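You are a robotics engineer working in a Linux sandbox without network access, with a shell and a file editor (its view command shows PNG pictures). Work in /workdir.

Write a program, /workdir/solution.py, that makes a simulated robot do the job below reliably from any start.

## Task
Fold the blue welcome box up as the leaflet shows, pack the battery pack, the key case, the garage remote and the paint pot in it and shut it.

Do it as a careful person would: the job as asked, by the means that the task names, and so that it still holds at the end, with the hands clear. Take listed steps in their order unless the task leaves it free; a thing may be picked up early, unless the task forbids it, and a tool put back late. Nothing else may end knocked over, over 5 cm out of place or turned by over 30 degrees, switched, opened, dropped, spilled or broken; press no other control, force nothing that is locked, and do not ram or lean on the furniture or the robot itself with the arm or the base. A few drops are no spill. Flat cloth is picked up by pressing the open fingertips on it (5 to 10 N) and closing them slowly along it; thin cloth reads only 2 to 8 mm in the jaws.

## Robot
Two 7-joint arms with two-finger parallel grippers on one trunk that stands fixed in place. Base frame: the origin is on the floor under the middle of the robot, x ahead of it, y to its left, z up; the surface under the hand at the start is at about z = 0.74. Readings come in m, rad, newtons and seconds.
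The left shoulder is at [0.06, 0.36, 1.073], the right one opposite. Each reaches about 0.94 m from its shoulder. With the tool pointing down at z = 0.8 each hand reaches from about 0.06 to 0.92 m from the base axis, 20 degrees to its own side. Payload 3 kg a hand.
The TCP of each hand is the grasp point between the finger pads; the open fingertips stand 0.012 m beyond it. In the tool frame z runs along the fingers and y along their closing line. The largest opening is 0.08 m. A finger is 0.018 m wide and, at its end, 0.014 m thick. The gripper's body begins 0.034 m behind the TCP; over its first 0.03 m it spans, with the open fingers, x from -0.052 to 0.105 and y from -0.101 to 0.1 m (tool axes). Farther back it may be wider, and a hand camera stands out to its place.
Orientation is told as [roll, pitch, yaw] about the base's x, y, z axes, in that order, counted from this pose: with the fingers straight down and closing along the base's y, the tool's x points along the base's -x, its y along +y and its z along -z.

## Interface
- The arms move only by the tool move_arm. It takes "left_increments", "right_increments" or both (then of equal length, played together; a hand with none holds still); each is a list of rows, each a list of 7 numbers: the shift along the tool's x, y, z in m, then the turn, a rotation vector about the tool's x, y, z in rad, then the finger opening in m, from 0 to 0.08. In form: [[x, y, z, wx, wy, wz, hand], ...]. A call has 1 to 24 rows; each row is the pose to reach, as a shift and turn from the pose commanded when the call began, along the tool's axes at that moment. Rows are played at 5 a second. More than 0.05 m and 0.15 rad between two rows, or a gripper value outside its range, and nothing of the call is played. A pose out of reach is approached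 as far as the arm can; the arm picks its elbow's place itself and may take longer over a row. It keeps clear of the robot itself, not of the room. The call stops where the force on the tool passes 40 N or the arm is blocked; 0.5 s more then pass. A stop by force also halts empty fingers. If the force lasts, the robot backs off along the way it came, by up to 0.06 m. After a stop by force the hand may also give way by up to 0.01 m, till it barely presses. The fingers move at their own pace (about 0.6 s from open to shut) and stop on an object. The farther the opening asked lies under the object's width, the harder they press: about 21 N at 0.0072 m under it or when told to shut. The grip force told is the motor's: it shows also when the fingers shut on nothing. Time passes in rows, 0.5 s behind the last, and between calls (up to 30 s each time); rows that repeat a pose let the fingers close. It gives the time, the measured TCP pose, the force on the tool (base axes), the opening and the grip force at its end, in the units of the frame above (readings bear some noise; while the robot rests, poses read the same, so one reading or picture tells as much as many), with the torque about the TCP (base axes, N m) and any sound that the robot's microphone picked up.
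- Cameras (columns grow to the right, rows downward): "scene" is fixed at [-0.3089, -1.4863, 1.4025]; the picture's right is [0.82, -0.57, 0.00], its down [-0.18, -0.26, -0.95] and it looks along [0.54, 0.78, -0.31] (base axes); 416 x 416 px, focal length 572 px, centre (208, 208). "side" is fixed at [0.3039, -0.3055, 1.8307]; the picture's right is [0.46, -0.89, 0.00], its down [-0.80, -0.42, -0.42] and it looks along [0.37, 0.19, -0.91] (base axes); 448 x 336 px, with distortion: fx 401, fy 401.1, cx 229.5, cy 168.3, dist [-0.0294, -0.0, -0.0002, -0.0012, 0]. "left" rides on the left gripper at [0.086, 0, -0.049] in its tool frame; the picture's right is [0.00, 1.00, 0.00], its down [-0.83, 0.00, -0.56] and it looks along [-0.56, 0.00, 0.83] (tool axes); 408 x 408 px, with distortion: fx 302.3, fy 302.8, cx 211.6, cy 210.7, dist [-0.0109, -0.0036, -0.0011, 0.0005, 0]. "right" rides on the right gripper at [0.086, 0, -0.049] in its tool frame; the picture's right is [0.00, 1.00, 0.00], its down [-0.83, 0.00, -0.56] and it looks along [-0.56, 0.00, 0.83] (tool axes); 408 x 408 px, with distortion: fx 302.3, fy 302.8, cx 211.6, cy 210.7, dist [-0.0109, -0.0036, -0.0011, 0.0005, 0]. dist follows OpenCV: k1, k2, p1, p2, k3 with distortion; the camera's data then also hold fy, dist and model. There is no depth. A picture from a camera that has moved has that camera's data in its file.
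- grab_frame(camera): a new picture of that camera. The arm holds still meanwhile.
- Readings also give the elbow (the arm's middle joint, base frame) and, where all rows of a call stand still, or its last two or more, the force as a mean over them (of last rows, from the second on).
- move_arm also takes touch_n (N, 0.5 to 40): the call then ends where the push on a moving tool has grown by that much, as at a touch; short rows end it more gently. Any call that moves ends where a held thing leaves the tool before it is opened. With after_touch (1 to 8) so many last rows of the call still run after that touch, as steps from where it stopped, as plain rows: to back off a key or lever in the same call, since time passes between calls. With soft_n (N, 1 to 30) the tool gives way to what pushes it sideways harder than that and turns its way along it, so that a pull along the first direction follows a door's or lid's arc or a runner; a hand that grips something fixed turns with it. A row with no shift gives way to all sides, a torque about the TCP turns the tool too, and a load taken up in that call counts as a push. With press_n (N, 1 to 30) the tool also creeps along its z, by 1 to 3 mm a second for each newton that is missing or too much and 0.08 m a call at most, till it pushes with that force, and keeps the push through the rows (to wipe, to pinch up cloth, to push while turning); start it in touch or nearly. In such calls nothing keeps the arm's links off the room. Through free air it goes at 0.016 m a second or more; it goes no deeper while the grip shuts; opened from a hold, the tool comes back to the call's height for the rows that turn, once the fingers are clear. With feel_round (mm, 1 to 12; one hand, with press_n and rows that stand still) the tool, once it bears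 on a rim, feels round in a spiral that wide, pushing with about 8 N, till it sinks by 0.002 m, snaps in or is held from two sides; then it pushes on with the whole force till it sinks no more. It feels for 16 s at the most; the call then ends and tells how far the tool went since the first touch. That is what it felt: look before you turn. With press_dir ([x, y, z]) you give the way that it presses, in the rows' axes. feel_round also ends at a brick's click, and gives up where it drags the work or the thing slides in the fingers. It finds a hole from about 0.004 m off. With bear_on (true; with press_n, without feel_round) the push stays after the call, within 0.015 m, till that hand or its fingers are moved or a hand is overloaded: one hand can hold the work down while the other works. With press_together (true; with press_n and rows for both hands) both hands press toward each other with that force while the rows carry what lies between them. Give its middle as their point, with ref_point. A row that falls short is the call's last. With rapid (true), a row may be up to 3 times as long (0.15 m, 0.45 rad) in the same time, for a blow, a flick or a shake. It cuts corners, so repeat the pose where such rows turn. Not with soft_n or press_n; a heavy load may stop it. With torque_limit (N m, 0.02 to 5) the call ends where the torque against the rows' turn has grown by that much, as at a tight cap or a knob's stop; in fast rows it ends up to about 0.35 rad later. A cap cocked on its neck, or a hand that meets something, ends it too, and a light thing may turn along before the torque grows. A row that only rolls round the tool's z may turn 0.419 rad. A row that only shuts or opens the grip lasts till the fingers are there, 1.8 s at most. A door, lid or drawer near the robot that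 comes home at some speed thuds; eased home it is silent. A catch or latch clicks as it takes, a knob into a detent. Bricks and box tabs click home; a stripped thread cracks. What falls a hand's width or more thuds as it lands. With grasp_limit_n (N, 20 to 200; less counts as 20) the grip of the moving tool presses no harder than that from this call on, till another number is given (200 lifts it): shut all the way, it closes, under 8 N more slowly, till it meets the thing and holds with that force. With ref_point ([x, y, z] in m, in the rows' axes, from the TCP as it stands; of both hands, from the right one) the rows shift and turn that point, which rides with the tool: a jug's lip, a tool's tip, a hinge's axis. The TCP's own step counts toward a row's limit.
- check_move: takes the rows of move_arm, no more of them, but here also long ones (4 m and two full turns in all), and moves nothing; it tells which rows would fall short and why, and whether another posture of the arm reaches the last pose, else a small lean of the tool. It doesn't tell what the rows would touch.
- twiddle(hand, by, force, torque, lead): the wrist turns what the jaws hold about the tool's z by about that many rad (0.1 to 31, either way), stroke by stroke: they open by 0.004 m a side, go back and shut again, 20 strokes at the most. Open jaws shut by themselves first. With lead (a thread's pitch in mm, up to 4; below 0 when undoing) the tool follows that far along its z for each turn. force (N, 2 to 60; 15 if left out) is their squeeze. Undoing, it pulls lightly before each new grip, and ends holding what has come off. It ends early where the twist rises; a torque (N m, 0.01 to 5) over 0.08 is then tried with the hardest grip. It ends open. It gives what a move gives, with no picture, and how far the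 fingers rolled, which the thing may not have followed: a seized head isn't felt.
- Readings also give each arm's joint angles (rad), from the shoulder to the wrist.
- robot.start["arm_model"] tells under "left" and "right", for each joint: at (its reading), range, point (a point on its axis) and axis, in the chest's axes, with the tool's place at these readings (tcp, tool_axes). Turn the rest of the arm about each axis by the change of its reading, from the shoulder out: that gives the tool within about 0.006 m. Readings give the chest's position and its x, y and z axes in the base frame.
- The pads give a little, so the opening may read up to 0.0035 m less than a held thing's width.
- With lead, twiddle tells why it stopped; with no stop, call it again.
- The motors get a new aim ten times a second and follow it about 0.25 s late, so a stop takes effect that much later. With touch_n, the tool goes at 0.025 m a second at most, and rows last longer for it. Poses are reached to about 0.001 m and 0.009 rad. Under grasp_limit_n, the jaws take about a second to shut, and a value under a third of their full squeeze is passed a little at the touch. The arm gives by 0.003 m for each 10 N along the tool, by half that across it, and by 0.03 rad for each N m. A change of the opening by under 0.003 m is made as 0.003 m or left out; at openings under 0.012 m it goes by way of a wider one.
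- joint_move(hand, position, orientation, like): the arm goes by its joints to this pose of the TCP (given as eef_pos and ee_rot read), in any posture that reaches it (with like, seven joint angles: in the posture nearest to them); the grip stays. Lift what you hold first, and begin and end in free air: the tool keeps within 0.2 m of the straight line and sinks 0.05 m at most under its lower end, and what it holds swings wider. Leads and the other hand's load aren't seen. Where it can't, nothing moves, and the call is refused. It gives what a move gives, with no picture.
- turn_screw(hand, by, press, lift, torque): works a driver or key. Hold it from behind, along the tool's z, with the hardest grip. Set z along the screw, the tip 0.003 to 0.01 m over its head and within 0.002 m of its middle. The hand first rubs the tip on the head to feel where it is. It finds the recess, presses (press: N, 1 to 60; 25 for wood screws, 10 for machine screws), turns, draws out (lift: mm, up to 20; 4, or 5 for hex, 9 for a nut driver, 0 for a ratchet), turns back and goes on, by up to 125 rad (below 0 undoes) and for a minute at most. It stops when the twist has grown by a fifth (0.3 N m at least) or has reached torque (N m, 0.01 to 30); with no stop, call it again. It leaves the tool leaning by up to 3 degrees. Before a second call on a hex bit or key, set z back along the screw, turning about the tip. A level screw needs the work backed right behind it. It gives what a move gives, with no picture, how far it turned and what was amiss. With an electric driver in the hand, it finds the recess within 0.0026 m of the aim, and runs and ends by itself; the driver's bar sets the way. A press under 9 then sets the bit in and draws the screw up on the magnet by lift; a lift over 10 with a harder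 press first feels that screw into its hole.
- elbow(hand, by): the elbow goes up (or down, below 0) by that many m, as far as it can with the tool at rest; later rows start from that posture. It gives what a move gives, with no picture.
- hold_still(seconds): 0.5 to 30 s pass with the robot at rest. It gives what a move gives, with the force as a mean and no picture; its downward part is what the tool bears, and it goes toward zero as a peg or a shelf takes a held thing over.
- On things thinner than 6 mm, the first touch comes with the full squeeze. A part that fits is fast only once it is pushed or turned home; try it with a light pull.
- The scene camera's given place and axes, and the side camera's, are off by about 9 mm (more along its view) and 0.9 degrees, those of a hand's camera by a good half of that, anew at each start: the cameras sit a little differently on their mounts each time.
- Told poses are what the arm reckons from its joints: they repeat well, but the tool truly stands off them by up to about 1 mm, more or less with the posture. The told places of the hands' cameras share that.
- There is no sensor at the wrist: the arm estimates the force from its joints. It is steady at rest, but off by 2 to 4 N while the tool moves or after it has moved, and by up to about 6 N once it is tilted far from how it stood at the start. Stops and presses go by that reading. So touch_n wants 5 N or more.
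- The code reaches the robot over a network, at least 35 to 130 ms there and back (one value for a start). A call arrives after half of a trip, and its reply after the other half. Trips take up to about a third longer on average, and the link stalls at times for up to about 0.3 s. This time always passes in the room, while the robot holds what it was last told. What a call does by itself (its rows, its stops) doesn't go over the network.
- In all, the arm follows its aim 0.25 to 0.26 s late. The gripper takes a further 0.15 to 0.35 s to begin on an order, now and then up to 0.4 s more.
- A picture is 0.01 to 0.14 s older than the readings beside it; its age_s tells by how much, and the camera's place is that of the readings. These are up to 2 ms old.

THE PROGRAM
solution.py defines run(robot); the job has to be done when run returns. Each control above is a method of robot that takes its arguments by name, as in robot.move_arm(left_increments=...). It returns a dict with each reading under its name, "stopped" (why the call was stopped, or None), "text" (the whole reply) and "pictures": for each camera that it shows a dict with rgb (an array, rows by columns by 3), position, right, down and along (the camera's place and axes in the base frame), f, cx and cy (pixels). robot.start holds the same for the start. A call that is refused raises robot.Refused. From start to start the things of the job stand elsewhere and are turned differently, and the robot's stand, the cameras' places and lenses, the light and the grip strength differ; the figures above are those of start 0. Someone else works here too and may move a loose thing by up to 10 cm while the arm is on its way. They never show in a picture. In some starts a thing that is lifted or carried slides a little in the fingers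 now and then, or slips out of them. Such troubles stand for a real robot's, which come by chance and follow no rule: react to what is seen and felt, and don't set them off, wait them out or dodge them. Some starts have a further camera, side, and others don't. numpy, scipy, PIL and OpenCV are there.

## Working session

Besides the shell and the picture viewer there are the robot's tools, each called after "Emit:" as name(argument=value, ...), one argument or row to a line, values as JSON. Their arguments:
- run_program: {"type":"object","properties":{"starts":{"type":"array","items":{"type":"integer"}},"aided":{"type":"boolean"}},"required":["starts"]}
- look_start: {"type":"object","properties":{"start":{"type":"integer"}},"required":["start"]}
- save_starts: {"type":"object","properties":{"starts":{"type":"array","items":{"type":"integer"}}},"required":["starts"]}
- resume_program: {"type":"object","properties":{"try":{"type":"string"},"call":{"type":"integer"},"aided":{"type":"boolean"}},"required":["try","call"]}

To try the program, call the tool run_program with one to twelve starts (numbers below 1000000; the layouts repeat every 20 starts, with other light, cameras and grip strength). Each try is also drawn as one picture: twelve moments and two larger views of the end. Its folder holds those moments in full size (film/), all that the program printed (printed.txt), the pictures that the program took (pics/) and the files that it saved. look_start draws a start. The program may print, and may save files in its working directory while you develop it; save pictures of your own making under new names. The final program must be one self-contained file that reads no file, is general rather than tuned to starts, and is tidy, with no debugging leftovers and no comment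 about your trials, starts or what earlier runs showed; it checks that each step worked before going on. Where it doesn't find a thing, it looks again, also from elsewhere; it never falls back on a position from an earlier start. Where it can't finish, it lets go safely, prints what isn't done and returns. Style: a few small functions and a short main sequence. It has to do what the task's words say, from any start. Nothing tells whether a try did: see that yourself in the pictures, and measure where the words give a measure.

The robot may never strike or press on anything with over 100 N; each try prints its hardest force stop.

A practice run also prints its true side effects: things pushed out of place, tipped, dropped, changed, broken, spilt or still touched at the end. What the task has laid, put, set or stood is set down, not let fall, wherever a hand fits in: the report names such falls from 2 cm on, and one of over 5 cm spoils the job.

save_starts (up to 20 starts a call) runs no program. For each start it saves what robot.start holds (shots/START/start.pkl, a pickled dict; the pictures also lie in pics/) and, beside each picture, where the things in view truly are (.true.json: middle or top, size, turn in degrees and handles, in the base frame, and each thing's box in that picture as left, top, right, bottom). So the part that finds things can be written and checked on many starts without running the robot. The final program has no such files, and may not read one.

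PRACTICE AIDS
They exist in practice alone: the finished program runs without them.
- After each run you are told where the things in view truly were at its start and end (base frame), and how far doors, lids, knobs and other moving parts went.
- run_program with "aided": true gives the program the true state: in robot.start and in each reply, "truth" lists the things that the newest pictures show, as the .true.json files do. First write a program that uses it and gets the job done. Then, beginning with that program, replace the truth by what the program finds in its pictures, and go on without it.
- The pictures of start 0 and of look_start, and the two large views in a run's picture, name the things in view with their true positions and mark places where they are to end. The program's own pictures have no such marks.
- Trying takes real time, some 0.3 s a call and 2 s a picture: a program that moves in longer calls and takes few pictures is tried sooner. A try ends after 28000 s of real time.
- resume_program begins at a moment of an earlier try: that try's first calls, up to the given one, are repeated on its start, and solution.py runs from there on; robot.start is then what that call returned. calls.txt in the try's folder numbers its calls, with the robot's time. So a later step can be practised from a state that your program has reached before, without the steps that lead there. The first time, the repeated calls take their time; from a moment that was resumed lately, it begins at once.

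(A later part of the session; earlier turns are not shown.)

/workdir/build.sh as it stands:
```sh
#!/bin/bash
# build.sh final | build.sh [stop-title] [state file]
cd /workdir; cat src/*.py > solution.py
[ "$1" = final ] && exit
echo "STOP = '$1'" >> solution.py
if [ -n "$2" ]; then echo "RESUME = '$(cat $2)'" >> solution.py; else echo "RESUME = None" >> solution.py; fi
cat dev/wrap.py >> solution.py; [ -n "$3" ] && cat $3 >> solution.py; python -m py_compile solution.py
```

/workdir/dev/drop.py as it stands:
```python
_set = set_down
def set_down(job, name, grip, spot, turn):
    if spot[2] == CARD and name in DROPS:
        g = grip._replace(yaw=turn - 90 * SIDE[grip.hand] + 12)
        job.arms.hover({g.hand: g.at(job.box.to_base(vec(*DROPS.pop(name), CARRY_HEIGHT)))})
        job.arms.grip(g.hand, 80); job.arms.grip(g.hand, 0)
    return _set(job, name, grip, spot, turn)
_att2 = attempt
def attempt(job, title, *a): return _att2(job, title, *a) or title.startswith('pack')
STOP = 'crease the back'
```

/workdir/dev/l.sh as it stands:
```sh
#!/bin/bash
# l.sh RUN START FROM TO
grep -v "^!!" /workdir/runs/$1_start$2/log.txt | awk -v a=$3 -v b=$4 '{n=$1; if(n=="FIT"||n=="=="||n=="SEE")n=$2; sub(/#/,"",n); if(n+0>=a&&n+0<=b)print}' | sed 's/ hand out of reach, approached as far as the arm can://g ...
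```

```bash
cd /workdir && dev/l.sh 068 38 364 600 | grep -v "^ FIT\|approach\|lift" | cut -c1-130 | head -70
```

```text
== #364 t584 pack the battery pack off -0.0,-0.3,0.4 0.1,-1.7,-0.1 | before: gap 0#0 wall 0#0 j6 0.00,0.00
  #365 hover R[0,-172,170 d0.0,-0.3,0.1 F1,1,2 g80] L[-0,340,170 d0.1,0.1,-0.9 F-0,1,-0 g80] fw=89 iw=91 llw=92 ls=89 lf=58 rlw=92
  #370 hover R[-79,-269,200 d0.2,0.1,0.6 F2,-0,3 g80] @530.0,-41.5,-0.2
 SEE #375 battery pack 0.35 err 1.1,0.6,0.5
 SEE #382 battery pack 0.37 err 0.9,0.3,-0.2
  #383 lower L[57,518,6 d0.1,0.7,0.3 F-1,1,1 g80]
  #384 grip L[57,518,6 d0.1,0.7,0.5 F-1,1,1 g52]
  #385 pick_up L[57,518,75 d-0.6,0.8,0.0 F-0,2,-2 g52]
  #386 hover L[-31,43,75 d-0.2,0.9,-0.4 F-0,1,-3 g52] rs=89
  #387 lower L[-31,43,9 d0.8,0.6,0.3 F0,3,4 g52]
  #388 grip L[-31,43,9 d0.3,-0.3,-0.5 F1,1,1 g60]
  #389 set_down L[-31,43,85 d-0.1,0.2,-0.6 F-1,0,-1 g60]
 SEE #390 battery pack 0.01 err -0.6,0.2,-0.3
== #390 t620 pack the key case off -0.0,-0.3,0.4 0.1,-1.7,-0.1 | before: gap 209#388 wall 539#384 j6 0.37,0.65
 SEE #402 key case 0.04 err 0.3,0.2,-0.2
  #403 lower R[193,-291,6 d-0.5,-0.4,-0.0 F1,1,2 g80]
  #404 grip R[193,-291,6 d-0.5,-0.4,-0.2 F1,1,2 g44]
  #405 pick_up R[193,-291,75 d-0.6,-0.7,-0.7 F1,1,-0 g44]
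  #407 grip R[30,-88,75 d0.0,-0.3,-0.1 F1,-0,3 g80]
  #408 grip R[30,-88,75 d-0.1,-0.3,-0.1 F1,-0,3 g0]
 SEE #432 key case 0.00 err -1.1,6.1,-0.1
  #433 lower R[16,-19,9 d0.2,-0.6,-0.4 F1,-1,3 g80]
  #434 grip R[16,-19,9 d0.1,-0.6,-0.5 F1,-1,4 g44]
  #435 pick_up R[16,-19,75 d-0.1,-0.7,-0.7 F0,0,2 g44]
  #437 lower R[35,-36,9 d0.4,0.0,-0.0 F2,-1,2 g44]
  #438 grip R[35,-36,9 d0.4,-0.2,-0.0 F2,-1,2 g52]
  #439 set_down R[35,-36,85 d-0.3,0.0,-0.3 F-1,1,3 g52]
 SEE #440 key case 0.00 err -0.2,5.3,-0.3
== #440 t686 pack the garage remote off -0.0,-0.3,0.4 0.1,-1.7,-0.1 | before: gap 239#411 wall 463#423 j6 0.64,0.43
 SEE #452 garage remote 0.00 err -0.1,0.4,0.0
  #453 lower R[5,-352,6 d-0.2,0.3,0.2 F2,0,3 g80]
  #454 grip R[5,-352,6 d-0.0,0.2,-0.2 F2,0,3 g33]
  #455 pick_up R[5,-352,75 d-0.8,0.1,-0.2 F1,-1,2 g33]
  #457 grip R[35,-30,75 d0.3,0.4,-0.2 F2,0,3 g80]
  #458 grip R[35,-30,75 d0.3,0.4,-0.2 F2,0,3 g0]
 SEE #483 garage remote 0.18 err 8.5,9.4,-10.9
  #484 lower R[47,-19,36 d0.0,0.0,0.0 F2,-1,6 g80] stopped in row 3 (right hand): the force on the tool changed by as much as was 
  #485 grip R[47,-19,36 d-1.1,-1.0,0.6 F3,-1,7 g0]
 SEE #508 garage remote 0.03 err 8.1,-13.8,-10.0
  #509 lower R[45,-36,37 d0.0,0.0,0.0 F2,-0,6 g40] stopped in row 3 (right hand): the force on the tool changed by as much as was 
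  #510 grip R[45,-36,37 d-0.2,0.3,0.2 F2,0,6 g0]
 SEE #534 garage remote 0.00 err 9.5,-15.3,-9.0
  #535 lower R[40,-36,37 d0.0,0.0,0.0 F1,-1,6 g49] stopped in row 3 (right hand): the force on the tool changed by as much as was 
  #536 grip R[40,-36,37 d-1.4,0.7,0.2 F1,0,5 g0]
== #537 t805 pack the paint pot off -0.0,-0.3,0.4 0.1,-1.7,-0.1 | before: gap 218#512 wall 477#519 j6 0.64,0.25
 SEE #549 paint pot 0.06 err 1.5,-1.1,-27.0
  #550 lower L[-29,461,6 d0.8,0.5,0.6 F-0,2,1 g80]
  #551 grip L[-29,461,6 d0.7,0.5,0.6 F-0,2,2 g40]
  #552 pick_up L[-29,461,75 d-0.5,0.1,-0.5 F-0,0,-2 g40]
  #554 lower L[-36,-36,9 d0.4,0.0,0.5 F-2,1,1 g40]
  #555 grip L[-36,-36,9 d0.5,0.4,0.1 F-1,0,-1 g49]
  #556 set_down L[-36,-36,85 d0.7,-0.1,0.6 F-1,1,-1 g49]
 SEE #557 paint pot 0.42 err -0.0,-0.3,-27.3
== #557 t837 crease the back wall off -0.0,-0.3,0.4 0.1,-1.7,-0.1 | before: gap 131#553 wall 513#551 j6 0.20,0.64
```

```bash
cd /workdir && grep -B2 "held thing left" runs/0[456]*/log.txt | grep -v "^--" | grep -B2 " \(pick_up\|hover\|lower\|carry\|set_down\) .*held thing" | sed 's/ d[-0-9.,]* F[-0-9,]*//g; s/runs\///; s/.log.txt//' | cut -c1-125 | grep -v " lower \| approach \|SEE\|^--"; ls -d runs/0[56]* | wc -l
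```

```text
047_start1-  #36 pick_up L[80,446,6 g53]
047_start1:!! #37 stopped in row 3 (left hand): the held thing left the tool; the commanded pose is now the measured one
047_start1:  #37 pick_up L[80,446,75 g0] stopped in row 3 (left hand): the held thing left the tool; the commanded pose is no
053_start22-  #421 carry R[94,-457,6 g44]
053_start22:!! #422 stopped in row 3 (right hand): the held thing left the tool; the commanded pose is now the measured one 0
053_start22:  #422 carry R[94,-456,75 g27] stopped in row 3 (right hand): the held thing left the tool; the commanded pose is
053_start22-  #445 carry R[104,-454,6 g44]
053_start22:!! #446 stopped in row 3 (right hand): the held thing left the tool; the commanded pose is now the measured one -
053_start22:  #446 carry R[103,-454,75 g14] stopped in row 3 (right hand): the held thing left the tool; the commanded pose i
053_start22-  #486 carry R[-17,-380,75 g33]
053_start22:!! #487 stopped in row 6 (right hand): the held thing left the tool; the commanded pose is now the measured one -
053_start22:  #487 hover R[10,-184,76 g0] stopped in row 6 (right hand): the held thing left the tool; the commanded pose is 
053_start29-  #26 carry L[-207,353,75 g52]
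053_start29:!! #27 stopped in row 7 (left hand): the held thing left the tool; the commanded pose is now the measured one -0.
053_start29:  #27 hover L[-228,373,75 g0] stopped in row 7 (left hand): the held thing left the tool; the commanded pose is n
056_start25-  #415 grip R[58,-480,6 g33]
056_start25-  #416 carry R[58,-480,75 g33]
056_start25:  #418 hover R[40,43,75 g0] stopped in row 7 (right hand): the held thing left the tool; the commanded pose is no
062_start35-  #65 grip R[-216,-125,6 g33]
062_start35-  #66 pick_up R[-216,-125,75 g33]
062_start35:  #68 hover R[-355,-322,75 g0] stopped in row 9 (right hand): the held thing left the tool; the commanded pose is
062_start36-  #376 grip L[124,463,6 g53]
062_start36:  #378 pick_up L[124,463,75 g0] stopped in row 3 (left hand): the held thing left the tool; the commanded pose is
062_start37-  #426 grip R[47,-367,6 g33]
062_start37-  #427 pick_up R[47,-367,75 g33]
062_start37:  #429 hover R[40,43,75 g0] stopped in row 3 (right hand): the held thing left the tool; the commanded pose is no
48
```

```bash
cd /workdir
./build.sh final && python - <<'EOF'
import ast, collections, re
src = open('solution.py').read(); tree = ast.parse(src)
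defs = []
for n in ast.walk(tree):
    if isinstance(n, (ast.FunctionDef, ast.ClassDef)): defs.append(n.name)
    if isinstance(n, (ast.Import, ast.ImportFrom)): defs += [a.asname or a.name for a in n.names]
for n in tree.body:
    if isinstance(n, ast.Assign): defs += [x.id for t in n.targets for x in ast.walk(t) if isinstance(x, ast.Name)]
print('unused:', [d for d in defs if len(re.findall(r'\b%s\b' % d, src)) < 2])
print('long:', [i + 1 for i, l in enumerate(src.split('\n')) if len(l) > 120], len(src.split('\n')))
print([l for l in src.split('\n') if re.search(r'print|open\(|truth|pickle|imwrite', l)])
EOF
rm -rf tmp/src069; cp -r src tmp/src069; md5sum solution.py
```

```text
unused: ['run', 'from_base']
long: [] 1274
['def footprint(job, name):', '    return np.vstack([card[card[:, 2] > 8], Z, *[footprint(job, other) for other in job.things if other != name]])', '    points = middle + 0.85 * (footprint(job, name) - middle) + 9 * Z', '    others = drawn([footprint(job, other) for other in job.things if other != name])', '        return discomfort(job, box) + 20 * sum(on_map(zone, footprint(job, name)).any() for name in job.things)', '        if CELL * on_map(distance_to(zone), footprint(job, name)).min() < 8:', '            print(f"Could not {title}: {failure}.")', '            print("Not done:", ", ".join([title, *dict(ahead)]))', '    print("The box is folded, packed and shut.")']
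777324d2e817851c18fb99866f60392e  solution.py
```

Emit:
run_program(
  starts=[40,41,42,43,44,45,46,47,48,49],
)

```text
start 40: the program ran to its end; ended at 770 s after 508 calls; force stops 0; side effects: none; picture: runs/069_start40/film.png
truly, at the start (base frame, m): blue welcome box middle [0.582, -0.035, 0.741], turned -34.0 degrees; battery pack middle [0.596, 0.365, 0.748], turned 143.0 degrees; blue welcome box inside top [0.583, -0.034, 0.743], turned -34.0 degrees; key case middle [0.591, -0.37, 0.749], turned -52.0 degrees; garage remote middle [0.625, -0.56, 0.748], turned -139.0 degrees; paint pot middle [0.756, 0.363, 0.75], turned -164.0 degrees; blue welcome box inner wall middle [0.485, -0.181, 0.741], turned to 0.0 degrees (shut 90.0, open 0.0); blue welcome box wall top middle [0.5, -0.158, 0.741], turned to -0.0 degrees (shut 90.0, open 0.0); blue welcome box right front ear middle [0.611, -0.201, 0.741], turned to -0.0 degrees (shut 90.0, open 0.0); blue welcome box front wall middle [0.515, -0.135, 0.741], turned to -0.0 degrees (shut 90.0, open 0.0); blue welcome box left lid wing middle [0.627, 0.223, 0.741], turned to 0.0 degrees (shut 90.0, open 0.0); blue welcome box left back ear middle [0.553, 0.129, 0.741], turned to 0.0 degrees (shut 90.0, open 0.0); blue welcome box left front ear middle [0.418, -0.073, 0.741], turned to -0.0 degrees (shut 90.0, open 0.0); blue welcome box lid middle [0.713, 0.162, 0.741], turned to 0.0 degrees (shut 90.0, open 0.0); blue welcome box right side middle [0.679, -0.099, 0.741], turned to 0.0 degrees (shut 90.0, open 0.0); blue welcome box back wall middle [0.649, 0.066, 0.741], turned to -0.0 degrees (shut 90.0, open 0.0)
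truly, at the end (base frame, m): blue welcome box middle [0.529, -0.102, 0.741], turned 0.0 degrees; battery pack middle [0.497, -0.06, 0.751], turned 90.0 degrees; blue welcome box inside top [0.529, -0.1, 0.743], turned 0.0 degrees; key case middle [0.564, -0.137, 0.752], turned -89.0 degrees; garage remote middle [0.568, -0.057, 0.751], turned -180.0 degrees; paint pot middle [0.494, -0.138, 0.753], turned -168.0 degrees; blue welcome box wall top middle [0.53, -0.195, 0.79], turned to 88.3 degrees (shut 90.0, open 0.0); blue welcome box front wall middle [0.53, -0.199, 0.766], turned to 89.4 degrees (shut 90.0, open 0.0); blue welcome box inner wall middle [0.53, -0.192, 0.766], turned to 90.8 degrees (shut 90.0, open 0.0); blue welcome box lid flap middle [0.53, -0.187, 0.768], turned to 86.5 degrees (shut 90.0, open 0.0); blue welcome box left front ear middle [0.467, -0.196, 0.766], turned to 89.6 degrees (shut 90.0, open 0.0); blue welcome box right front ear middle [0.592, -0.195, 0.766], turned to 89.6 degrees (shut 90.0, open 0.0); blue welcome box lid middle [0.529, -0.095, 0.788], turned to 93.2 degrees (shut 90.0, open 0.0); blue welcome box left lid wing middle [0.442, -0.098, 0.77], turned to 90.7 degrees (shut 90.0, open 0.0); blue welcome box right lid wing middle [0.616, -0.097, 0.77], turned to 90.8 degrees (shut 90.0, open 0.0); blue welcome box left side middle [0.437, -0.102, 0.766], turned to 89.3 degrees (shut 90.0, open 0.0)
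truly, parts that move: blue welcome box inner wall turns from 90 (shut) to 0 (open) degrees: 0 at the start, -1.6 to 109.8 on the way, 90.8 at the end; blue welcome box wall top turns from 90 (shut) to 0 (open) degrees: -0 at the start, -0 to 93.7 on the way, 88.3 at the end; blue welcome box right front ear turns from 90 (shut) to 0 (open) degrees: -0 at the start, -0 to 168.9 on the way, 89.6 at the end; blue welcome box front wall turns from 90 (shut) to 0 (open) degrees: -0 at the start, -0.1 to 90.7 on the way, 89.4 at the end; blue welcome box left lid wing turns from 90 (shut) to 0 (open) degrees: 0 at the start, 0 to 172 on the way, 90.7 at the end; blue welcome box left back ear turns from 90 (shut) to 0 (open) degrees: 0 at the start, 0 to 168.9 on the way, 89.5 at the end; blue welcome box left front ear turns from 90 (shut) to 0 (open) degrees: -0 at the start, -0 to 169.2 on the way, 89.6 at the end; blue welcome box lid turns from 90 (shut) to 0 (open) degrees: 0 at the start, -0.3 to 93.2 on the way, 93.2 at the end
Could not pack the garage remote: the garage remote is not between the fingers.
The box is folded, packed and shut.

start 41: the program ran to its end; ended at 759 s after 483 calls; force stops 0; side effects: none; picture: runs/069_start41/film.png
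truly, at the start (base frame, m): blue welcome box middle [0.469, -0.068, 0.741], turned 3.0 degrees; battery pack middle [0.46, 0.355, 0.748], turned -77.0 degrees; blue welcome box inside top [0.469, -0.066, 0.743], turned 3.0 degrees; key case middle [0.519, -0.384, 0.749], turned -168.0 degrees; garage remote middle [0.599, -0.301, 0.748], turned 93.0 degrees; paint pot middle [0.775, 0.292, 0.75], turned 152.0 degrees; blue welcome box inner wall middle [0.478, -0.243, 0.741], turned to 0.0 degrees (shut 90.0, open 0.0); blue welcome box right front ear middle [0.591, -0.184, 0.741], turned to -0.0 degrees (shut 90.0, open 0.0); blue welcome box wall top middle [0.476, -0.216, 0.741], turned to -0.0 degrees (shut 90.0, open 0.0); blue welcome box front wall middle [0.475, -0.189, 0.741], turned to -0.0 degrees (shut 90.0, open 0.0); blue welcome box right lid wing middle [0.562, 0.176, 0.741], turned to 0.0 degrees (shut 90.0, open 0.0); blue welcome box lid flap middle [0.451, 0.279, 0.741], turned to 0.0 degrees (shut 90.0, open 0.0); blue welcome box lid middle [0.457, 0.168, 0.741], turned to 0.0 degrees (shut 90.0, open 0.0); blue welcome box right back ear middle [0.578, 0.058, 0.741], turned to 0.0 degrees (shut 90.0, open 0.0); blue welcome box left front ear middle [0.36, -0.196, 0.741], turned to -0.0 degrees (shut 90.0, open 0.0); blue welcome box right side middle [0.584, -0.062, 0.741], turned to 0.0 degrees (shut 90.0, open 0.0)
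truly, at the end (base frame, m): blue welcome box middle [0.48, -0.047, 0.741], turned -3.0 degrees; battery pack middle [0.451, -0.001, 0.751], turned -94.0 degrees; blue welcome box inside top [0.48, -0.045, 0.743], turned -3.0 degrees; key case middle [0.513, -0.087, 0.752], turned -93.0 degrees; garage remote middle [0.523, -0.005, 0.751], turned 177.0 degrees; paint pot middle [0.44, -0.078, 0.753], turned 149.0 degrees; blue welcome box wall top middle [0.474, -0.14, 0.79], turned to 88.8 degrees (shut 90.0, open 0.0); blue welcome box front wall middle [0.474, -0.143, 0.766], turned to 89.4 degrees (shut 90.0, open 0.0); blue welcome box inner wall middle [0.475, -0.136, 0.766], turned to 90.4 degrees (shut 90.0, open 0.0); blue welcome box lid flap middle [0.475, -0.132, 0.767], turned to 86.1 degrees (shut 90.0, open 0.0); blue welcome box right front ear middle [0.537, -0.144, 0.766], turned to 89.6 degrees (shut 90.0, open 0.0); blue welcome box left front ear middle [0.412, -0.136, 0.766], turned to 89.6 degrees (shut 90.0, open 0.0); blue welcome box lid middle [0.48, -0.04, 0.788], turned to 93.5 degrees (shut 90.0, open 0.0); blue welcome box right lid wing middle [0.567, -0.048, 0.769], turned to 90.7 degrees (shut 90.0, open 0.0); blue welcome box left lid wing middle [0.393, -0.037, 0.769], turned to 89.9 degrees (shut 90.0, open 0.0); blue welcome box right side middle [0.572, -0.052, 0.766], turned to 89.3 degrees (shut 90.0, open 0.0)
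truly, parts that move: blue welcome box inner wall turns from 90 (shut) to 0 (open) degrees: 0 at the start, 0 to 110 on the way, 90.4 at the end; blue welcome box right front ear turns from 90 (shut) to 0 (open) degrees: -0 at the start, -0 to 169 on the way, 89.6 at the end; blue welcome box wall top turns from 90 (shut) to 0 (open) degrees: -0 at the start, -0 to 91 on the way, 88.8 at the end; blue welcome box front wall turns from 90 (shut) to 0 (open) degrees: -0 at the start, -0.2 to 90.5 on the way, 89.4 at the end; blue welcome box right lid wing turns from 90 (shut) to 0 (open) degrees: 0 at the start, 0 to 172 on the way, 90.7 at the end; blue welcome box lid flap turns from 90 (shut) to 0 (open) degrees: 0 at the start, 0 to 109.8 on the way, 86.1 at the end; blue welcome box lid turns from 90 (shut) to 0 (open) degrees: 0 at the start, -2.4 to 93.5 on the way, 93.5 at the end; blue welcome box right back ear turns from 90 (shut) to 0 (open) degrees: 0 at the start, 0 to 168.5 on the way, 89.5 at the end
The box is folded, packed and shut.

start 42: the program ran to its end; ended at 859 s after 565 calls; force stops 0; side effects: none; picture: runs/069_start42/film.png
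truly, at the start (base frame, m): blue welcome box middle [0.536, -0.156, 0.741], turned 19.0 degrees; battery pack middle [0.406, 0.264, 0.748], turned -141.0 degrees; blue welcome box inside top [0.535, -0.155, 0.743], turned 19.0 degrees; key case middle [0.595, -0.515, 0.749], turned -62.0 degrees; garage remote middle [0.467, -0.418, 0.748], turned -132.0 degrees; paint pot middle [0.5, 0.294, 0.75], turned 164.0 degrees; blue welcome box left front ear middle [0.467, -0.31, 0.741], turned to -0.0 degrees (shut 90.0, open 0.0); blue welcome box front wall middle [0.576, -0.27, 0.741], turned to -0.0 degrees (shut 90.0, open 0.0); blue welcome box wall top middle [0.585, -0.296, 0.741], turned to -0.0 degrees (shut 90.0, open 0.0); blue welcome box left side middle [0.427, -0.194, 0.741], turned to 0.0 degrees (shut 90.0, open 0.0); blue welcome box inner wall middle [0.594, -0.321, 0.741], turned to 0.0 degrees (shut 90.0, open 0.0); blue welcome box lid middle [0.458, 0.067, 0.741], turned to 0.0 degrees (shut 90.0, open 0.0); blue welcome box right lid wing middle [0.557, 0.105, 0.741], turned to 0.0 degrees (shut 90.0, open 0.0); blue welcome box back wall middle [0.496, -0.042, 0.741], turned to -0.0 degrees (shut 90.0, open 0.0); blue welcome box left lid wing middle [0.357, 0.035, 0.741], turned to 0.0 degrees (shut 90.0, open 0.0); blue welcome box right back ear middle [0.605, -0.005, 0.741], turned to 0.0 degrees (shut 90.0, open 0.0)
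truly, at the end (base frame, m): blue welcome box middle [0.5, -0.063, 0.741], turned 0.0 degrees; battery pack middle [0.468, -0.02, 0.751], turned -89.0 degrees; blue welcome box inside top [0.5, -0.061, 0.743], turned 0.0 degrees; key case middle [0.534, -0.098, 0.752], turned -90.0 degrees; garage remote middle [0.539, -0.019, 0.751], turned -179.0 degrees; paint pot middle [0.463, -0.097, 0.753], turned 165.0 degrees; blue welcome box lid flap middle [0.498, 0.263, 0.82], turned to 57.2 degrees (shut 90.0, open 0.0); blue welcome box wall top middle [0.501, -0.156, 0.79], turned to 88.0 degrees (shut 90.0, open 0.0); blue welcome box front wall middle [0.501, -0.16, 0.766], turned to 89.4 degrees (shut 90.0, open 0.0); blue welcome box inner wall middle [0.5, -0.152, 0.766], turned to 91.1 degrees (shut 90.0, open 0.0); blue welcome box left front ear middle [0.438, -0.157, 0.766], turned to 89.6 degrees (shut 90.0, open 0.0); blue welcome box right front ear middle [0.563, -0.156, 0.766], turned to 89.6 degrees (shut 90.0, open 0.0); blue welcome box left side middle [0.408, -0.063, 0.766], turned to 89.1 degrees (shut 90.0, open 0.0); blue welcome box right side middle [0.592, -0.062, 0.766], turned to 89.1 degrees (shut 90.0, open 0.0); blue welcome box lid middle [0.498, 0.169, 0.778], turned to -0.8 degrees (shut 90.0, open 0.0); blue welcome box left lid wing middle [0.412, 0.166, 0.797], turned to 90.4 degrees (shut 90.0, open 0.0)
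truly, parts that move: blue welcome box left front ear turns from 90 (shut) to 0 (open) degrees: -0 at the start, -0 to 169.3 on the way, 89.6 at the end; blue welcome box front wall turns from 90 (shut) to 0 (open) degrees: -0 at the start, -0.1 to 90.2 on the way, 89.4 at the end; blue welcome box wall top turns from 90 (shut) to 0 (open) degrees: -0 at the start, -0 to 88 on the way, 88 at the end; blue welcome box left side turns from 90 (shut) to 0 (open) degrees: 0 at the start, -0.1 to 92 on the way, 89.1 at the end; blue welcome box inner wall turns from 90 (shut) to 0 (open) degrees: 0 at the start, 0 to 109.1 on the way, 91.1 at the end; blue welcome box lid turns from 90 (shut) to 0 (open) degrees: 0 at the start, -0.8 to 12.3 on the way, -0.8 at the end; blue welcome box right lid wing turns from 90 (shut) to 0 (open) degrees: 0 at the start, 0 to 172 on the way, 91.7 at the end; blue welcome box back wall turns from 90 (shut) to 0 (open) degrees: -0 at the start, -0.3 to 0.5 on the way, 0 at the end
Could not make room: the battery pack is not between the fingers.
Could not make room: the battery pack is no longer where it was.
Could not shut the lid: stopped in row 3 (left hand): the arm was blocked.
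Could not shut the lid: stopped in row 3 (left hand): the arm was blocked (forearm on something outside).
Could not shut the lid: stopped in row 4 (left hand): the arm was blocked.
Could not shut the lid: stopped in row 3 (left hand): the arm was blocked.
Not done: shut the lid

start 43: the program ran to its end; ended at 838 s after 542 calls; force stops 0; side effects: none; picture: runs/069_start43/film.png
truly, at the start (base frame, m): blue welcome box middle [0.435, 0.02, 0.741], turned 0.0 degrees; battery pack middle [0.683, 0.533, 0.748], turned 87.0 degrees; blue welcome box inside top [0.435, 0.022, 0.743], turned 0.0 degrees; key case middle [0.373, -0.235, 0.749], turned 16.0 degrees; garage remote middle [0.552, -0.288, 0.748], turned -37.0 degrees; paint pot middle [0.472, 0.527, 0.75], turned 44.0 degrees; blue welcome box right front ear middle [0.551, -0.103, 0.741], turned to -0.0 degrees (shut 90.0, open 0.0); blue welcome box right side middle [0.551, 0.02, 0.741], turned to 0.0 degrees (shut 90.0, open 0.0); blue welcome box right lid wing middle [0.542, 0.259, 0.741], turned to 0.0 degrees (shut 90.0, open 0.0); leaflet middle [0.779, 0.192, 0.873], turned -83.0 degrees; blue welcome box lid flap middle [0.436, 0.367, 0.741], turned to 0.0 degrees (shut 90.0, open 0.0); blue welcome box wall top middle [0.435, -0.128, 0.741], turned to -0.0 degrees (shut 90.0, open 0.0); blue welcome box front wall middle [0.435, -0.101, 0.741], turned to -0.0 degrees (shut 90.0, open 0.0); blue welcome box inner wall middle [0.435, -0.155, 0.741], turned to 0.0 degrees (shut 90.0, open 0.0); blue welcome box lid middle [0.436, 0.256, 0.741], turned to 0.0 degrees (shut 90.0, open 0.0); blue welcome box right back ear middle [0.551, 0.14, 0.741], turned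 to 0.0 degrees (shut 90.0, open 0.0)
truly, at the end (base frame, m): blue welcome box middle [0.438, 0.06, 0.741], turned -9.0 degrees; battery pack middle [0.414, 0.107, 0.751], turned -99.0 degrees; blue welcome box inside top [0.439, 0.061, 0.743], turned -9.0 degrees; key case middle [0.466, 0.019, 0.752], turned 82.0 degrees; garage remote middle [0.484, 0.098, 0.751], turned -8.0 degrees; paint pot middle [0.399, 0.029, 0.753], turned 36.0 degrees; blue welcome box wall top middle [0.425, -0.033, 0.79], turned to 88.0 degrees (shut 90.0, open 0.0); blue welcome box front wall middle [0.424, -0.036, 0.766], turned to 89.4 degrees (shut 90.0, open 0.0); blue welcome box inner wall middle [0.425, -0.029, 0.766], turned to 91.1 degrees (shut 90.0, open 0.0); blue welcome box lid flap middle [0.426, -0.025, 0.767], turned to 86.3 degrees (shut 90.0, open 0.0); blue welcome box right front ear middle [0.486, -0.042, 0.766], turned to 89.6 degrees (shut 90.0, open 0.0); blue welcome box left front ear middle [0.363, -0.024, 0.766], turned to 89.6 degrees (shut 90.0, open 0.0); blue welcome box lid middle [0.439, 0.067, 0.788], turned to 93.3 degrees (shut 90.0, open 0.0); blue welcome box right lid wing middle [0.525, 0.051, 0.769], turned to 90.7 degrees (shut 90.0, open 0.0); blue welcome box left lid wing middle [0.353, 0.077, 0.769], turned to 90.1 degrees (shut 90.0, open 0.0); blue welcome box right side middle [0.529, 0.046, 0.766], turned to 89.3 degrees (shut 90.0, open 0.0)
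truly, parts that move: blue welcome box right front ear turns from 90 (shut) to 0 (open) degrees: -0 at the start, -0 to 168.5 on the way, 89.6 at the end; blue welcome box right side turns from 90 (shut) to 0 (open) degrees: 0 at the start, -0.1 to 91.9 on the way, 89.3 at the end; blue welcome box right lid wing turns from 90 (shut) to 0 (open) degrees: 0 at the start, 0 to 172 on the way, 90.7 at the end; blue welcome box lid flap turns from 90 (shut) to 0 (open) degrees: 0 at the start, 0 to 110.4 on the way, 86.3 at the end; blue welcome box wall top turns from 90 (shut) to 0 (open) degrees: -0 at the start, -0 to 98 on the way, 88 at the end; blue welcome box front wall turns from 90 (shut) to 0 (open) degrees: -0 at the start, -0.2 to 90.7 on the way, 89.4 at the end; blue welcome box inner wall turns from 90 (shut) to 0 (open) degrees: 0 at the start, -1.6 to 109.9 on the way, 91.1 at the end; blue welcome box lid turns from 90 (shut) to 0 (open) degrees: 0 at the start, -0.3 to 93.3 on the way, 93.3 at the end
Could not pack the battery pack: the battery pack is not between the fingers.
Could not pack the garage remote: the garage remote is not between the fingers.
The box is folded, packed and shut.

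start 44: the program ran to its end; ended at 758 s after 490 calls; force stops 0; side effects: none; picture: runs/069_start44/film.png
truly, at the start (base frame, m): blue welcome box middle [0.543, -0.106, 0.741], turned 16.0 degrees; battery pack middle [0.418, 0.344, 0.748], turned 117.0 degrees; blue welcome box inside top [0.542, -0.104, 0.743], turned 16.0 degrees; key case middle [0.523, -0.435, 0.749], turned -105.0 degrees; garage remote middle [0.713, -0.351, 0.748], turned 53.0 degrees; paint pot middle [0.546, 0.356, 0.75], turned 115.0 degrees; blue welcome box inner wall middle [0.591, -0.274, 0.741], turned to 0.0 degrees (shut 90.0, open 0.0); blue welcome box wall top middle [0.584, -0.248, 0.741], turned to -0.0 degrees (shut 90.0, open 0.0); blue welcome box front wall middle [0.576, -0.222, 0.741], turned to -0.0 degrees (shut 90.0, open 0.0); leaflet middle [0.863, 0.1, 0.873], turned -82.0 degrees; blue welcome box left front ear middle [0.466, -0.255, 0.741], turned to -0.0 degrees (shut 90.0, open 0.0); blue welcome box right lid wing middle [0.579, 0.154, 0.741], turned to 0.0 degrees (shut 90.0, open 0.0); blue welcome box right front ear middle [0.688, -0.192, 0.741], turned to -0.0 degrees (shut 90.0, open 0.0); blue welcome box right back ear middle [0.621, 0.042, 0.741], turned to 0.0 degrees (shut 90.0, open 0.0); blue welcome box lid middle [0.478, 0.122, 0.741], turned to 0.0 degrees (shut 90.0, open 0.0); blue welcome box lid flap middle [0.447, 0.228, 0.741], turned to 0.0 degrees (shut 90.0, open 0.0)
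truly, at the end (base frame, m): blue welcome box middle [0.517, -0.005, 0.741], turned 0.0 degrees; battery pack middle [0.488, 0.038, 0.751], turned 90.0 degrees; blue welcome box inside top [0.517, -0.004, 0.743], turned 0.0 degrees; key case middle [0.554, -0.042, 0.752], turned -91.0 degrees; garage remote middle [0.56, 0.039, 0.751], turned -1.0 degrees; paint pot middle [0.482, -0.04, 0.753], turned 115.0 degrees; blue welcome box wall top middle [0.517, -0.099, 0.79], turned to 88.3 degrees (shut 90.0, open 0.0); blue welcome box front wall middle [0.517, -0.102, 0.766], turned to 89.4 degrees (shut 90.0, open 0.0); blue welcome box inner wall middle [0.517, -0.095, 0.766], turned to 90.8 degrees (shut 90.0, open 0.0); blue welcome box lid flap middle [0.517, -0.09, 0.768], turned to 86.5 degrees (shut 90.0, open 0.0); blue welcome box right front ear middle [0.579, -0.099, 0.766], turned to 89.6 degrees (shut 90.0, open 0.0); blue welcome box left front ear middle [0.454, -0.098, 0.766], turned to 89.6 degrees (shut 90.0, open 0.0); blue welcome box lid middle [0.517, 0.002, 0.789], turned to 93.1 degrees (shut 90.0, open 0.0); blue welcome box right lid wing middle [0.604, -0.002, 0.77], turned to 90.6 degrees (shut 90.0, open 0.0); blue welcome box right side middle [0.609, -0.006, 0.766], turned to 89.3 degrees (shut 90.0, open 0.0); blue welcome box left lid wing middle [0.43, -0.001, 0.77], turned to 90.5 degrees (shut 90.0, open 0.0)
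truly, parts that move: blue welcome box inner wall turns from 90 (shut) to 0 (open) degrees: 0 at the start, 0 to 111.6 on the way, 90.8 at the end; blue welcome box wall top turns from 90 (shut) to 0 (open) degrees: -0 at the start, -0 to 93 on the way, 88.3 at the end; blue welcome box front wall turns from 90 (shut) to 0 (open) degrees: -0 at the start, -0.2 to 90.3 on the way, 89.4 at the end; blue welcome box left front ear turns from 90 (shut) to 0 (open) degrees: -0 at the start, -0 to 168.9 on the way, 89.6 at the end; blue welcome box right lid wing turns from 90 (shut) to 0 (open) degrees: 0 at the start, 0 to 172 on the way, 90.6 at the end; blue welcome box right front ear turns from 90 (shut) to 0 (open) degrees: -0 at the start, -0 to 168.8 on the way, 89.6 at the end; blue welcome box right back ear turns from 90 (shut) to 0 (open) degrees: 0 at the start, 0 to 169.1 on the way, 89.5 at the end; blue welcome box lid turns from 90 (shut) to 0 (open) degrees: 0 at the start, -2.4 to 93.1 on the way, 93.1 at the end
The box is folded, packed and shut.

start 45: the program ran to its end; ended at 815 s after 518 calls; force stops 0; side effects: none; picture: runs/069_start45/film.png
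truly, at the start (base frame, m): blue welcome box middle [0.638, -0.042, 0.741], turned 10.0 degrees; battery pack middle [0.665, 0.384, 0.748], turned 23.0 degrees; blue welcome box inside top [0.637, -0.04, 0.743], turned 10.0 degrees; key case middle [0.592, -0.341, 0.749], turned 4.0 degrees; garage remote middle [0.588, -0.478, 0.748], turned -136.0 degrees; paint pot middle [0.553, 0.383, 0.75], turned -10.0 degrees; blue welcome box lid flap middle [0.578, 0.3, 0.741], turned to 0.0 degrees (shut 90.0, open 0.0); blue welcome box lid middle [0.597, 0.191, 0.741], turned to 0.0 degrees (shut 90.0, open 0.0); blue welcome box left lid wing middle [0.493, 0.176, 0.741], turned to 0.0 degrees (shut 90.0, open 0.0); blue welcome box right lid wing middle [0.701, 0.212, 0.741], turned to 0.0 degrees (shut 90.0, open 0.0); blue welcome box back wall middle [0.617, 0.077, 0.741], turned to -0.0 degrees (shut 90.0, open 0.0); blue welcome box left front ear middle [0.545, -0.182, 0.741], turned to -0.0 degrees (shut 90.0, open 0.0); blue welcome box left back ear middle [0.503, 0.057, 0.741], turned to 0.0 degrees (shut 90.0, open 0.0); blue welcome box right back ear middle [0.731, 0.096, 0.741], turned to 0.0 degrees (shut 90.0, open 0.0); blue welcome box inner wall middle [0.667, -0.215, 0.741], turned to 0.0 degrees (shut 90.0, open 0.0); blue welcome box wall top middle [0.663, -0.188, 0.741], turned to -0.0 degrees (shut 90.0, open 0.0)
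truly, at the end (base frame, m): blue welcome box middle [0.53, -0.005, 0.741], turned 0.0 degrees; battery pack middle [0.498, 0.034, 0.751], turned 90.0 degrees; blue welcome box inside top [0.53, -0.003, 0.743], turned 0.0 degrees; key case middle [0.565, -0.041, 0.752], turned 90.0 degrees; garage remote middle [0.568, 0.038, 0.751], turned 180.0 degrees; paint pot middle [0.494, -0.043, 0.753], turned -10.0 degrees; blue welcome box wall top middle [0.53, -0.099, 0.79], turned to 87.8 degrees (shut 90.0, open 0.0); blue welcome box front wall middle [0.53, -0.102, 0.766], turned to 89.4 degrees (shut 90.0, open 0.0); blue welcome box inner wall middle [0.53, -0.095, 0.766], turned to 91.4 degrees (shut 90.0, open 0.0); blue welcome box lid flap middle [0.53, -0.09, 0.768], turned to 86.4 degrees (shut 90.0, open 0.0); blue welcome box left front ear middle [0.467, -0.099, 0.766], turned to 89.6 degrees (shut 90.0, open 0.0); blue welcome box right front ear middle [0.593, -0.098, 0.766], turned to 89.6 degrees (shut 90.0, open 0.0); blue welcome box lid middle [0.53, 0.002, 0.788], turned to 93.3 degrees (shut 90.0, open 0.0); blue welcome box left lid wing middle [0.443, -0.001, 0.769], turned to 90.5 degrees (shut 90.0, open 0.0); blue welcome box right lid wing middle [0.616, -0.001, 0.769], turned to 90.8 degrees (shut 90.0, open 0.0); blue welcome box left side middle [0.438, -0.005, 0.766], turned to 89.3 degrees (shut 90.0, open 0.0)
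truly, parts that move: blue welcome box lid flap turns from 90 (shut) to 0 (open) degrees: 0 at the start, 0 to 111.5 on the way, 86.4 at the end; blue welcome box lid turns from 90 (shut) to 0 (open) degrees: 0 at the start, -2.3 to 93.3 on the way, 93.3 at the end; blue welcome box left lid wing turns from 90 (shut) to 0 (open) degrees: 0 at the start, 0 to 172 on the way, 90.5 at the end; blue welcome box right lid wing turns from 90 (shut) to 0 (open) degrees: 0 at the start, 0 to 172 on the way, 90.8 at the end; blue welcome box back wall turns from 90 (shut) to 0 (open) degrees: -0 at the start, -0.3 to 90.5 on the way, 87.4 at the end; blue welcome box left front ear turns from 90 (shut) to 0 (open) degrees: -0 at the start, -0 to 168.9 on the way, 89.6 at the end; blue welcome box left back ear turns from 90 (shut) to 0 (open) degrees: 0 at the start, -0.1 to 168.7 on the way, 89.5 at the end; blue welcome box right back ear turns from 90 (shut) to 0 (open) degrees: 0 at the start, 0 to 169.1 on the way, 89.5 at the end
Could not make room: the battery pack is not between the fingers.
The box is folded, packed and shut.

start 46: the program ran to its end; ended at 799 s after 482 calls; force stops 0; side effects: none; picture: runs/069_start46/film.png
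truly, at the start (base frame, m): blue welcome box middle [0.458, -0.094, 0.741], turned 27.0 degrees; battery pack middle [0.428, 0.443, 0.748], turned -8.0 degrees; blue welcome box inside top [0.457, -0.092, 0.743], turned 27.0 degrees; key case middle [0.488, -0.431, 0.749], turned 6.0 degrees; garage remote middle [0.609, -0.318, 0.748], turned -60.0 degrees; paint pot middle [0.328, 0.512, 0.75], turned 177.0 degrees; blue welcome box front wall middle [0.513, -0.202, 0.741], turned to -0.0 degrees (shut 90.0, open 0.0); blue welcome box wall top middle [0.525, -0.226, 0.741], turned to -0.0 degrees (shut 90.0, open 0.0); blue welcome box inner wall middle [0.537, -0.25, 0.741], turned to 0.0 degrees (shut 90.0, open 0.0); blue welcome box left front ear middle [0.41, -0.255, 0.741], turned to -0.0 degrees (shut 90.0, open 0.0); blue welcome box right front ear middle [0.616, -0.151, 0.741], turned to -0.0 degrees (shut 90.0, open 0.0); blue welcome box left side middle [0.355, -0.146, 0.741], turned to 0.0 degrees (shut 90.0, open 0.0); blue welcome box right side middle [0.561, -0.041, 0.741], turned to 0.0 degrees (shut 90.0, open 0.0); leaflet middle [0.745, 0.077, 0.873], turned -81.0 degrees; blue welcome box back wall middle [0.403, 0.014, 0.741], turned to -0.0 degrees (shut 90.0, open 0.0); blue welcome box left back ear middle [0.3, -0.039, 0.741], turned to 0.0 degrees (shut 90.0, open 0.0)
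truly, at the end (base frame, m): blue welcome box middle [0.407, -0.004, 0.741], turned -3.0 degrees; battery pack middle [0.379, 0.041, 0.751], turned 87.0 degrees; blue welcome box inside top [0.407, -0.002, 0.743], turned -3.0 degrees; paint pot middle [0.369, -0.038, 0.753], turned 174.0 degrees; blue welcome box wall top middle [0.402, -0.097, 0.79], turned to 87.1 degrees (shut 90.0, open 0.0); blue welcome box front wall middle [0.402, -0.1, 0.766], turned to 89.4 degrees (shut 90.0, open 0.0); blue welcome box inner wall middle [0.402, -0.093, 0.766], turned to 92.0 degrees (shut 90.0, open 0.0); blue welcome box lid flap middle [0.403, -0.089, 0.767], turned to 86.2 degrees (shut 90.0, open 0.0); blue welcome box right front ear middle [0.465, -0.1, 0.766], turned to 89.6 degrees (shut 90.0, open 0.0); blue welcome box left front ear middle [0.34, -0.094, 0.766], turned to 89.6 degrees (shut 90.0, open 0.0); blue welcome box lid middle [0.408, 0.003, 0.788], turned to 93.5 degrees (shut 90.0, open 0.0); blue welcome box right lid wing middle [0.494, -0.004, 0.769], turned to 90.9 degrees (shut 90.0, open 0.0); blue welcome box left lid wing middle [0.321, 0.005, 0.769], turned to 90.9 degrees (shut 90.0, open 0.0); blue welcome box right side middle [0.499, -0.009, 0.766], turned to 89.3 degrees (shut 90.0, open 0.0); blue welcome box left side middle [0.316, 0.001, 0.766], turned to 89.3 degrees (shut 90.0, open 0.0); blue welcome box back wall middle [0.413, 0.094, 0.766], turned to 87.4 degrees (shut 90.0, open 0.0)
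truly, parts that move: blue welcome box front wall turns from 90 (shut) to 0 (open) degrees: -0 at the start, -0.2 to 90.5 on the way, 89.4 at the end; blue welcome box wall top turns from 90 (shut) to 0 (open) degrees: -0 at the start, -0 to 93.6 on the way, 87.1 at the end; blue welcome box inner wall turns from 90 (shut) to 0 (open) degrees: 0 at the start, 0 to 110.8 on the way, 92 at the end; blue welcome box left front ear turns from 90 (shut) to 0 (open) degrees: -0 at the start, -0 to 168.9 on the way, 89.6 at the end; blue welcome box right front ear turns from 90 (shut) to 0 (open) degrees: -0 at the start, -0 to 168.6 on the way, 89.6 at the end; blue welcome box left side turns from 90 (shut) to 0 (open) degrees: 0 at the start, -0.1 to 92 on the way, 89.3 at the end; blue welcome box right side turns from 90 (shut) to 0 (open) degrees: 0 at the start, -0.1 to 91.9 on the way, 89.3 at the end; blue welcome box back wall turns from 90 (shut) to 0 (open) degrees: -0 at the start, -0.3 to 90.5 on the way, 87.4 at the end
Could not pack the battery pack: the battery pack is no longer where it was.
The box is folded, packed and shut.

start 47: the program ran to its end; ended at 767 s after 485 calls; force stops 0; side effects: none; picture: runs/069_start47/film.png
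truly, at the start (base frame, m): blue welcome box middle [0.459, -0.01, 0.741], turned 19.0 degrees; battery pack middle [0.46, 0.401, 0.748], turned -21.0 degrees; blue welcome box inside top [0.458, -0.009, 0.743], turned 19.0 degrees; key case middle [0.446, -0.398, 0.749], turned -136.0 degrees; garage remote middle [0.717, -0.285, 0.748], turned -100.0 degrees; paint pot middle [0.631, 0.151, 0.75], turned 167.0 degrees; blue welcome box inner wall middle [0.517, -0.175, 0.741], turned to 0.0 degrees (shut 90.0, open 0.0); blue welcome box wall top middle [0.508, -0.15, 0.741], turned to -0.0 degrees (shut 90.0, open 0.0); blue welcome box front wall middle [0.499, -0.124, 0.741], turned to -0.0 degrees (shut 90.0, open 0.0); blue welcome box left front ear middle [0.39, -0.164, 0.741], turned to -0.0 degrees (shut 90.0, open 0.0); blue welcome box right front ear middle [0.609, -0.088, 0.741], turned to -0.0 degrees (shut 90.0, open 0.0); blue welcome box right lid wing middle [0.48, 0.251, 0.741], turned to 0.0 degrees (shut 90.0, open 0.0); blue welcome box right back ear middle [0.528, 0.141, 0.741], turned to 0.0 degrees (shut 90.0, open 0.0); blue welcome box lid middle [0.381, 0.213, 0.741], turned to 0.0 degrees (shut 90.0, open 0.0); blue welcome box back wall middle [0.419, 0.104, 0.741], turned to -0.0 degrees (shut 90.0, open 0.0); blue welcome box lid flap middle [0.344, 0.317, 0.741], turned to 0.0 degrees (shut 90.0, open 0.0)
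truly, at the end (base frame, m): blue welcome box middle [0.458, -0.004, 0.741], turned -3.0 degrees; battery pack middle [0.429, 0.041, 0.751], turned -93.0 degrees; blue welcome box inside top [0.458, -0.003, 0.743], turned -3.0 degrees; key case middle [0.492, -0.04, 0.752], turned -93.0 degrees; garage remote middle [0.501, 0.039, 0.751], turned 177.0 degrees; blue welcome box wall top middle [0.454, -0.098, 0.79], turned to 87.5 degrees (shut 90.0, open 0.0); blue welcome box front wall middle [0.454, -0.101, 0.766], turned to 89.4 degrees (shut 90.0, open 0.0); blue welcome box inner wall middle [0.454, -0.094, 0.766], turned to 91.7 degrees (shut 90.0, open 0.0); blue welcome box lid flap middle [0.454, -0.089, 0.767], turned to 86.2 degrees (shut 90.0, open 0.0); blue welcome box right front ear middle [0.516, -0.101, 0.766], turned to 89.6 degrees (shut 90.0, open 0.0); blue welcome box left front ear middle [0.391, -0.095, 0.766], turned to 89.6 degrees (shut 90.0, open 0.0); blue welcome box lid middle [0.458, 0.003, 0.788], turned to 93.5 degrees (shut 90.0, open 0.0); blue welcome box right lid wing middle [0.545, -0.004, 0.769], turned to 91.4 degrees (shut 90.0, open 0.0); blue welcome box left lid wing middle [0.372, 0.004, 0.769], turned to 91.1 degrees (shut 90.0, open 0.0); blue welcome box right side middle [0.55, -0.009, 0.766], turned to 89.3 degrees (shut 90.0, open 0.0); blue welcome box left side middle [0.366, 0.0, 0.766], turned to 89.3 degrees (shut 90.0, open 0.0)
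truly, parts that move: blue welcome box inner wall turns from 90 (shut) to 0 (open) degrees: 0 at the start, -1.6 to 110.8 on the way, 91.7 at the end; blue welcome box wall top turns from 90 (shut) to 0 (open) degrees: -0 at the start, -0 to 93.1 on the way, 87.5 at the end; blue welcome box front wall turns from 90 (shut) to 0 (open) degrees: -0 at the start, -0.1 to 90.7 on the way, 89.4 at the end; blue welcome box left front ear turns from 90 (shut) to 0 (open) degrees: -0 at the start, -0 to 169.1 on the way, 89.6 at the end; blue welcome box right front ear turns from 90 (shut) to 0 (open) degrees: -0 at the start, -0 to 169.2 on the way, 89.6 at the end; blue welcome box right lid wing turns from 90 (shut) to 0 (open) degrees: 0 at the start, 0 to 172 on the way, 91.4 at the end; blue welcome box right back ear turns from 90 (shut) to 0 (open) degrees: 0 at the start, -0.1 to 169 on the way, 89.5 at the end; blue welcome box lid turns from 90 (shut) to 0 (open) degrees: 0 at the start, -0.3 to 93.5 on the way, 93.5 at the end
The box is folded, packed and shut.

start 48: the program ran to its end; ended at 801 s after 523 calls; force stops 0; side effects: none; picture: runs/069_start48/film.png
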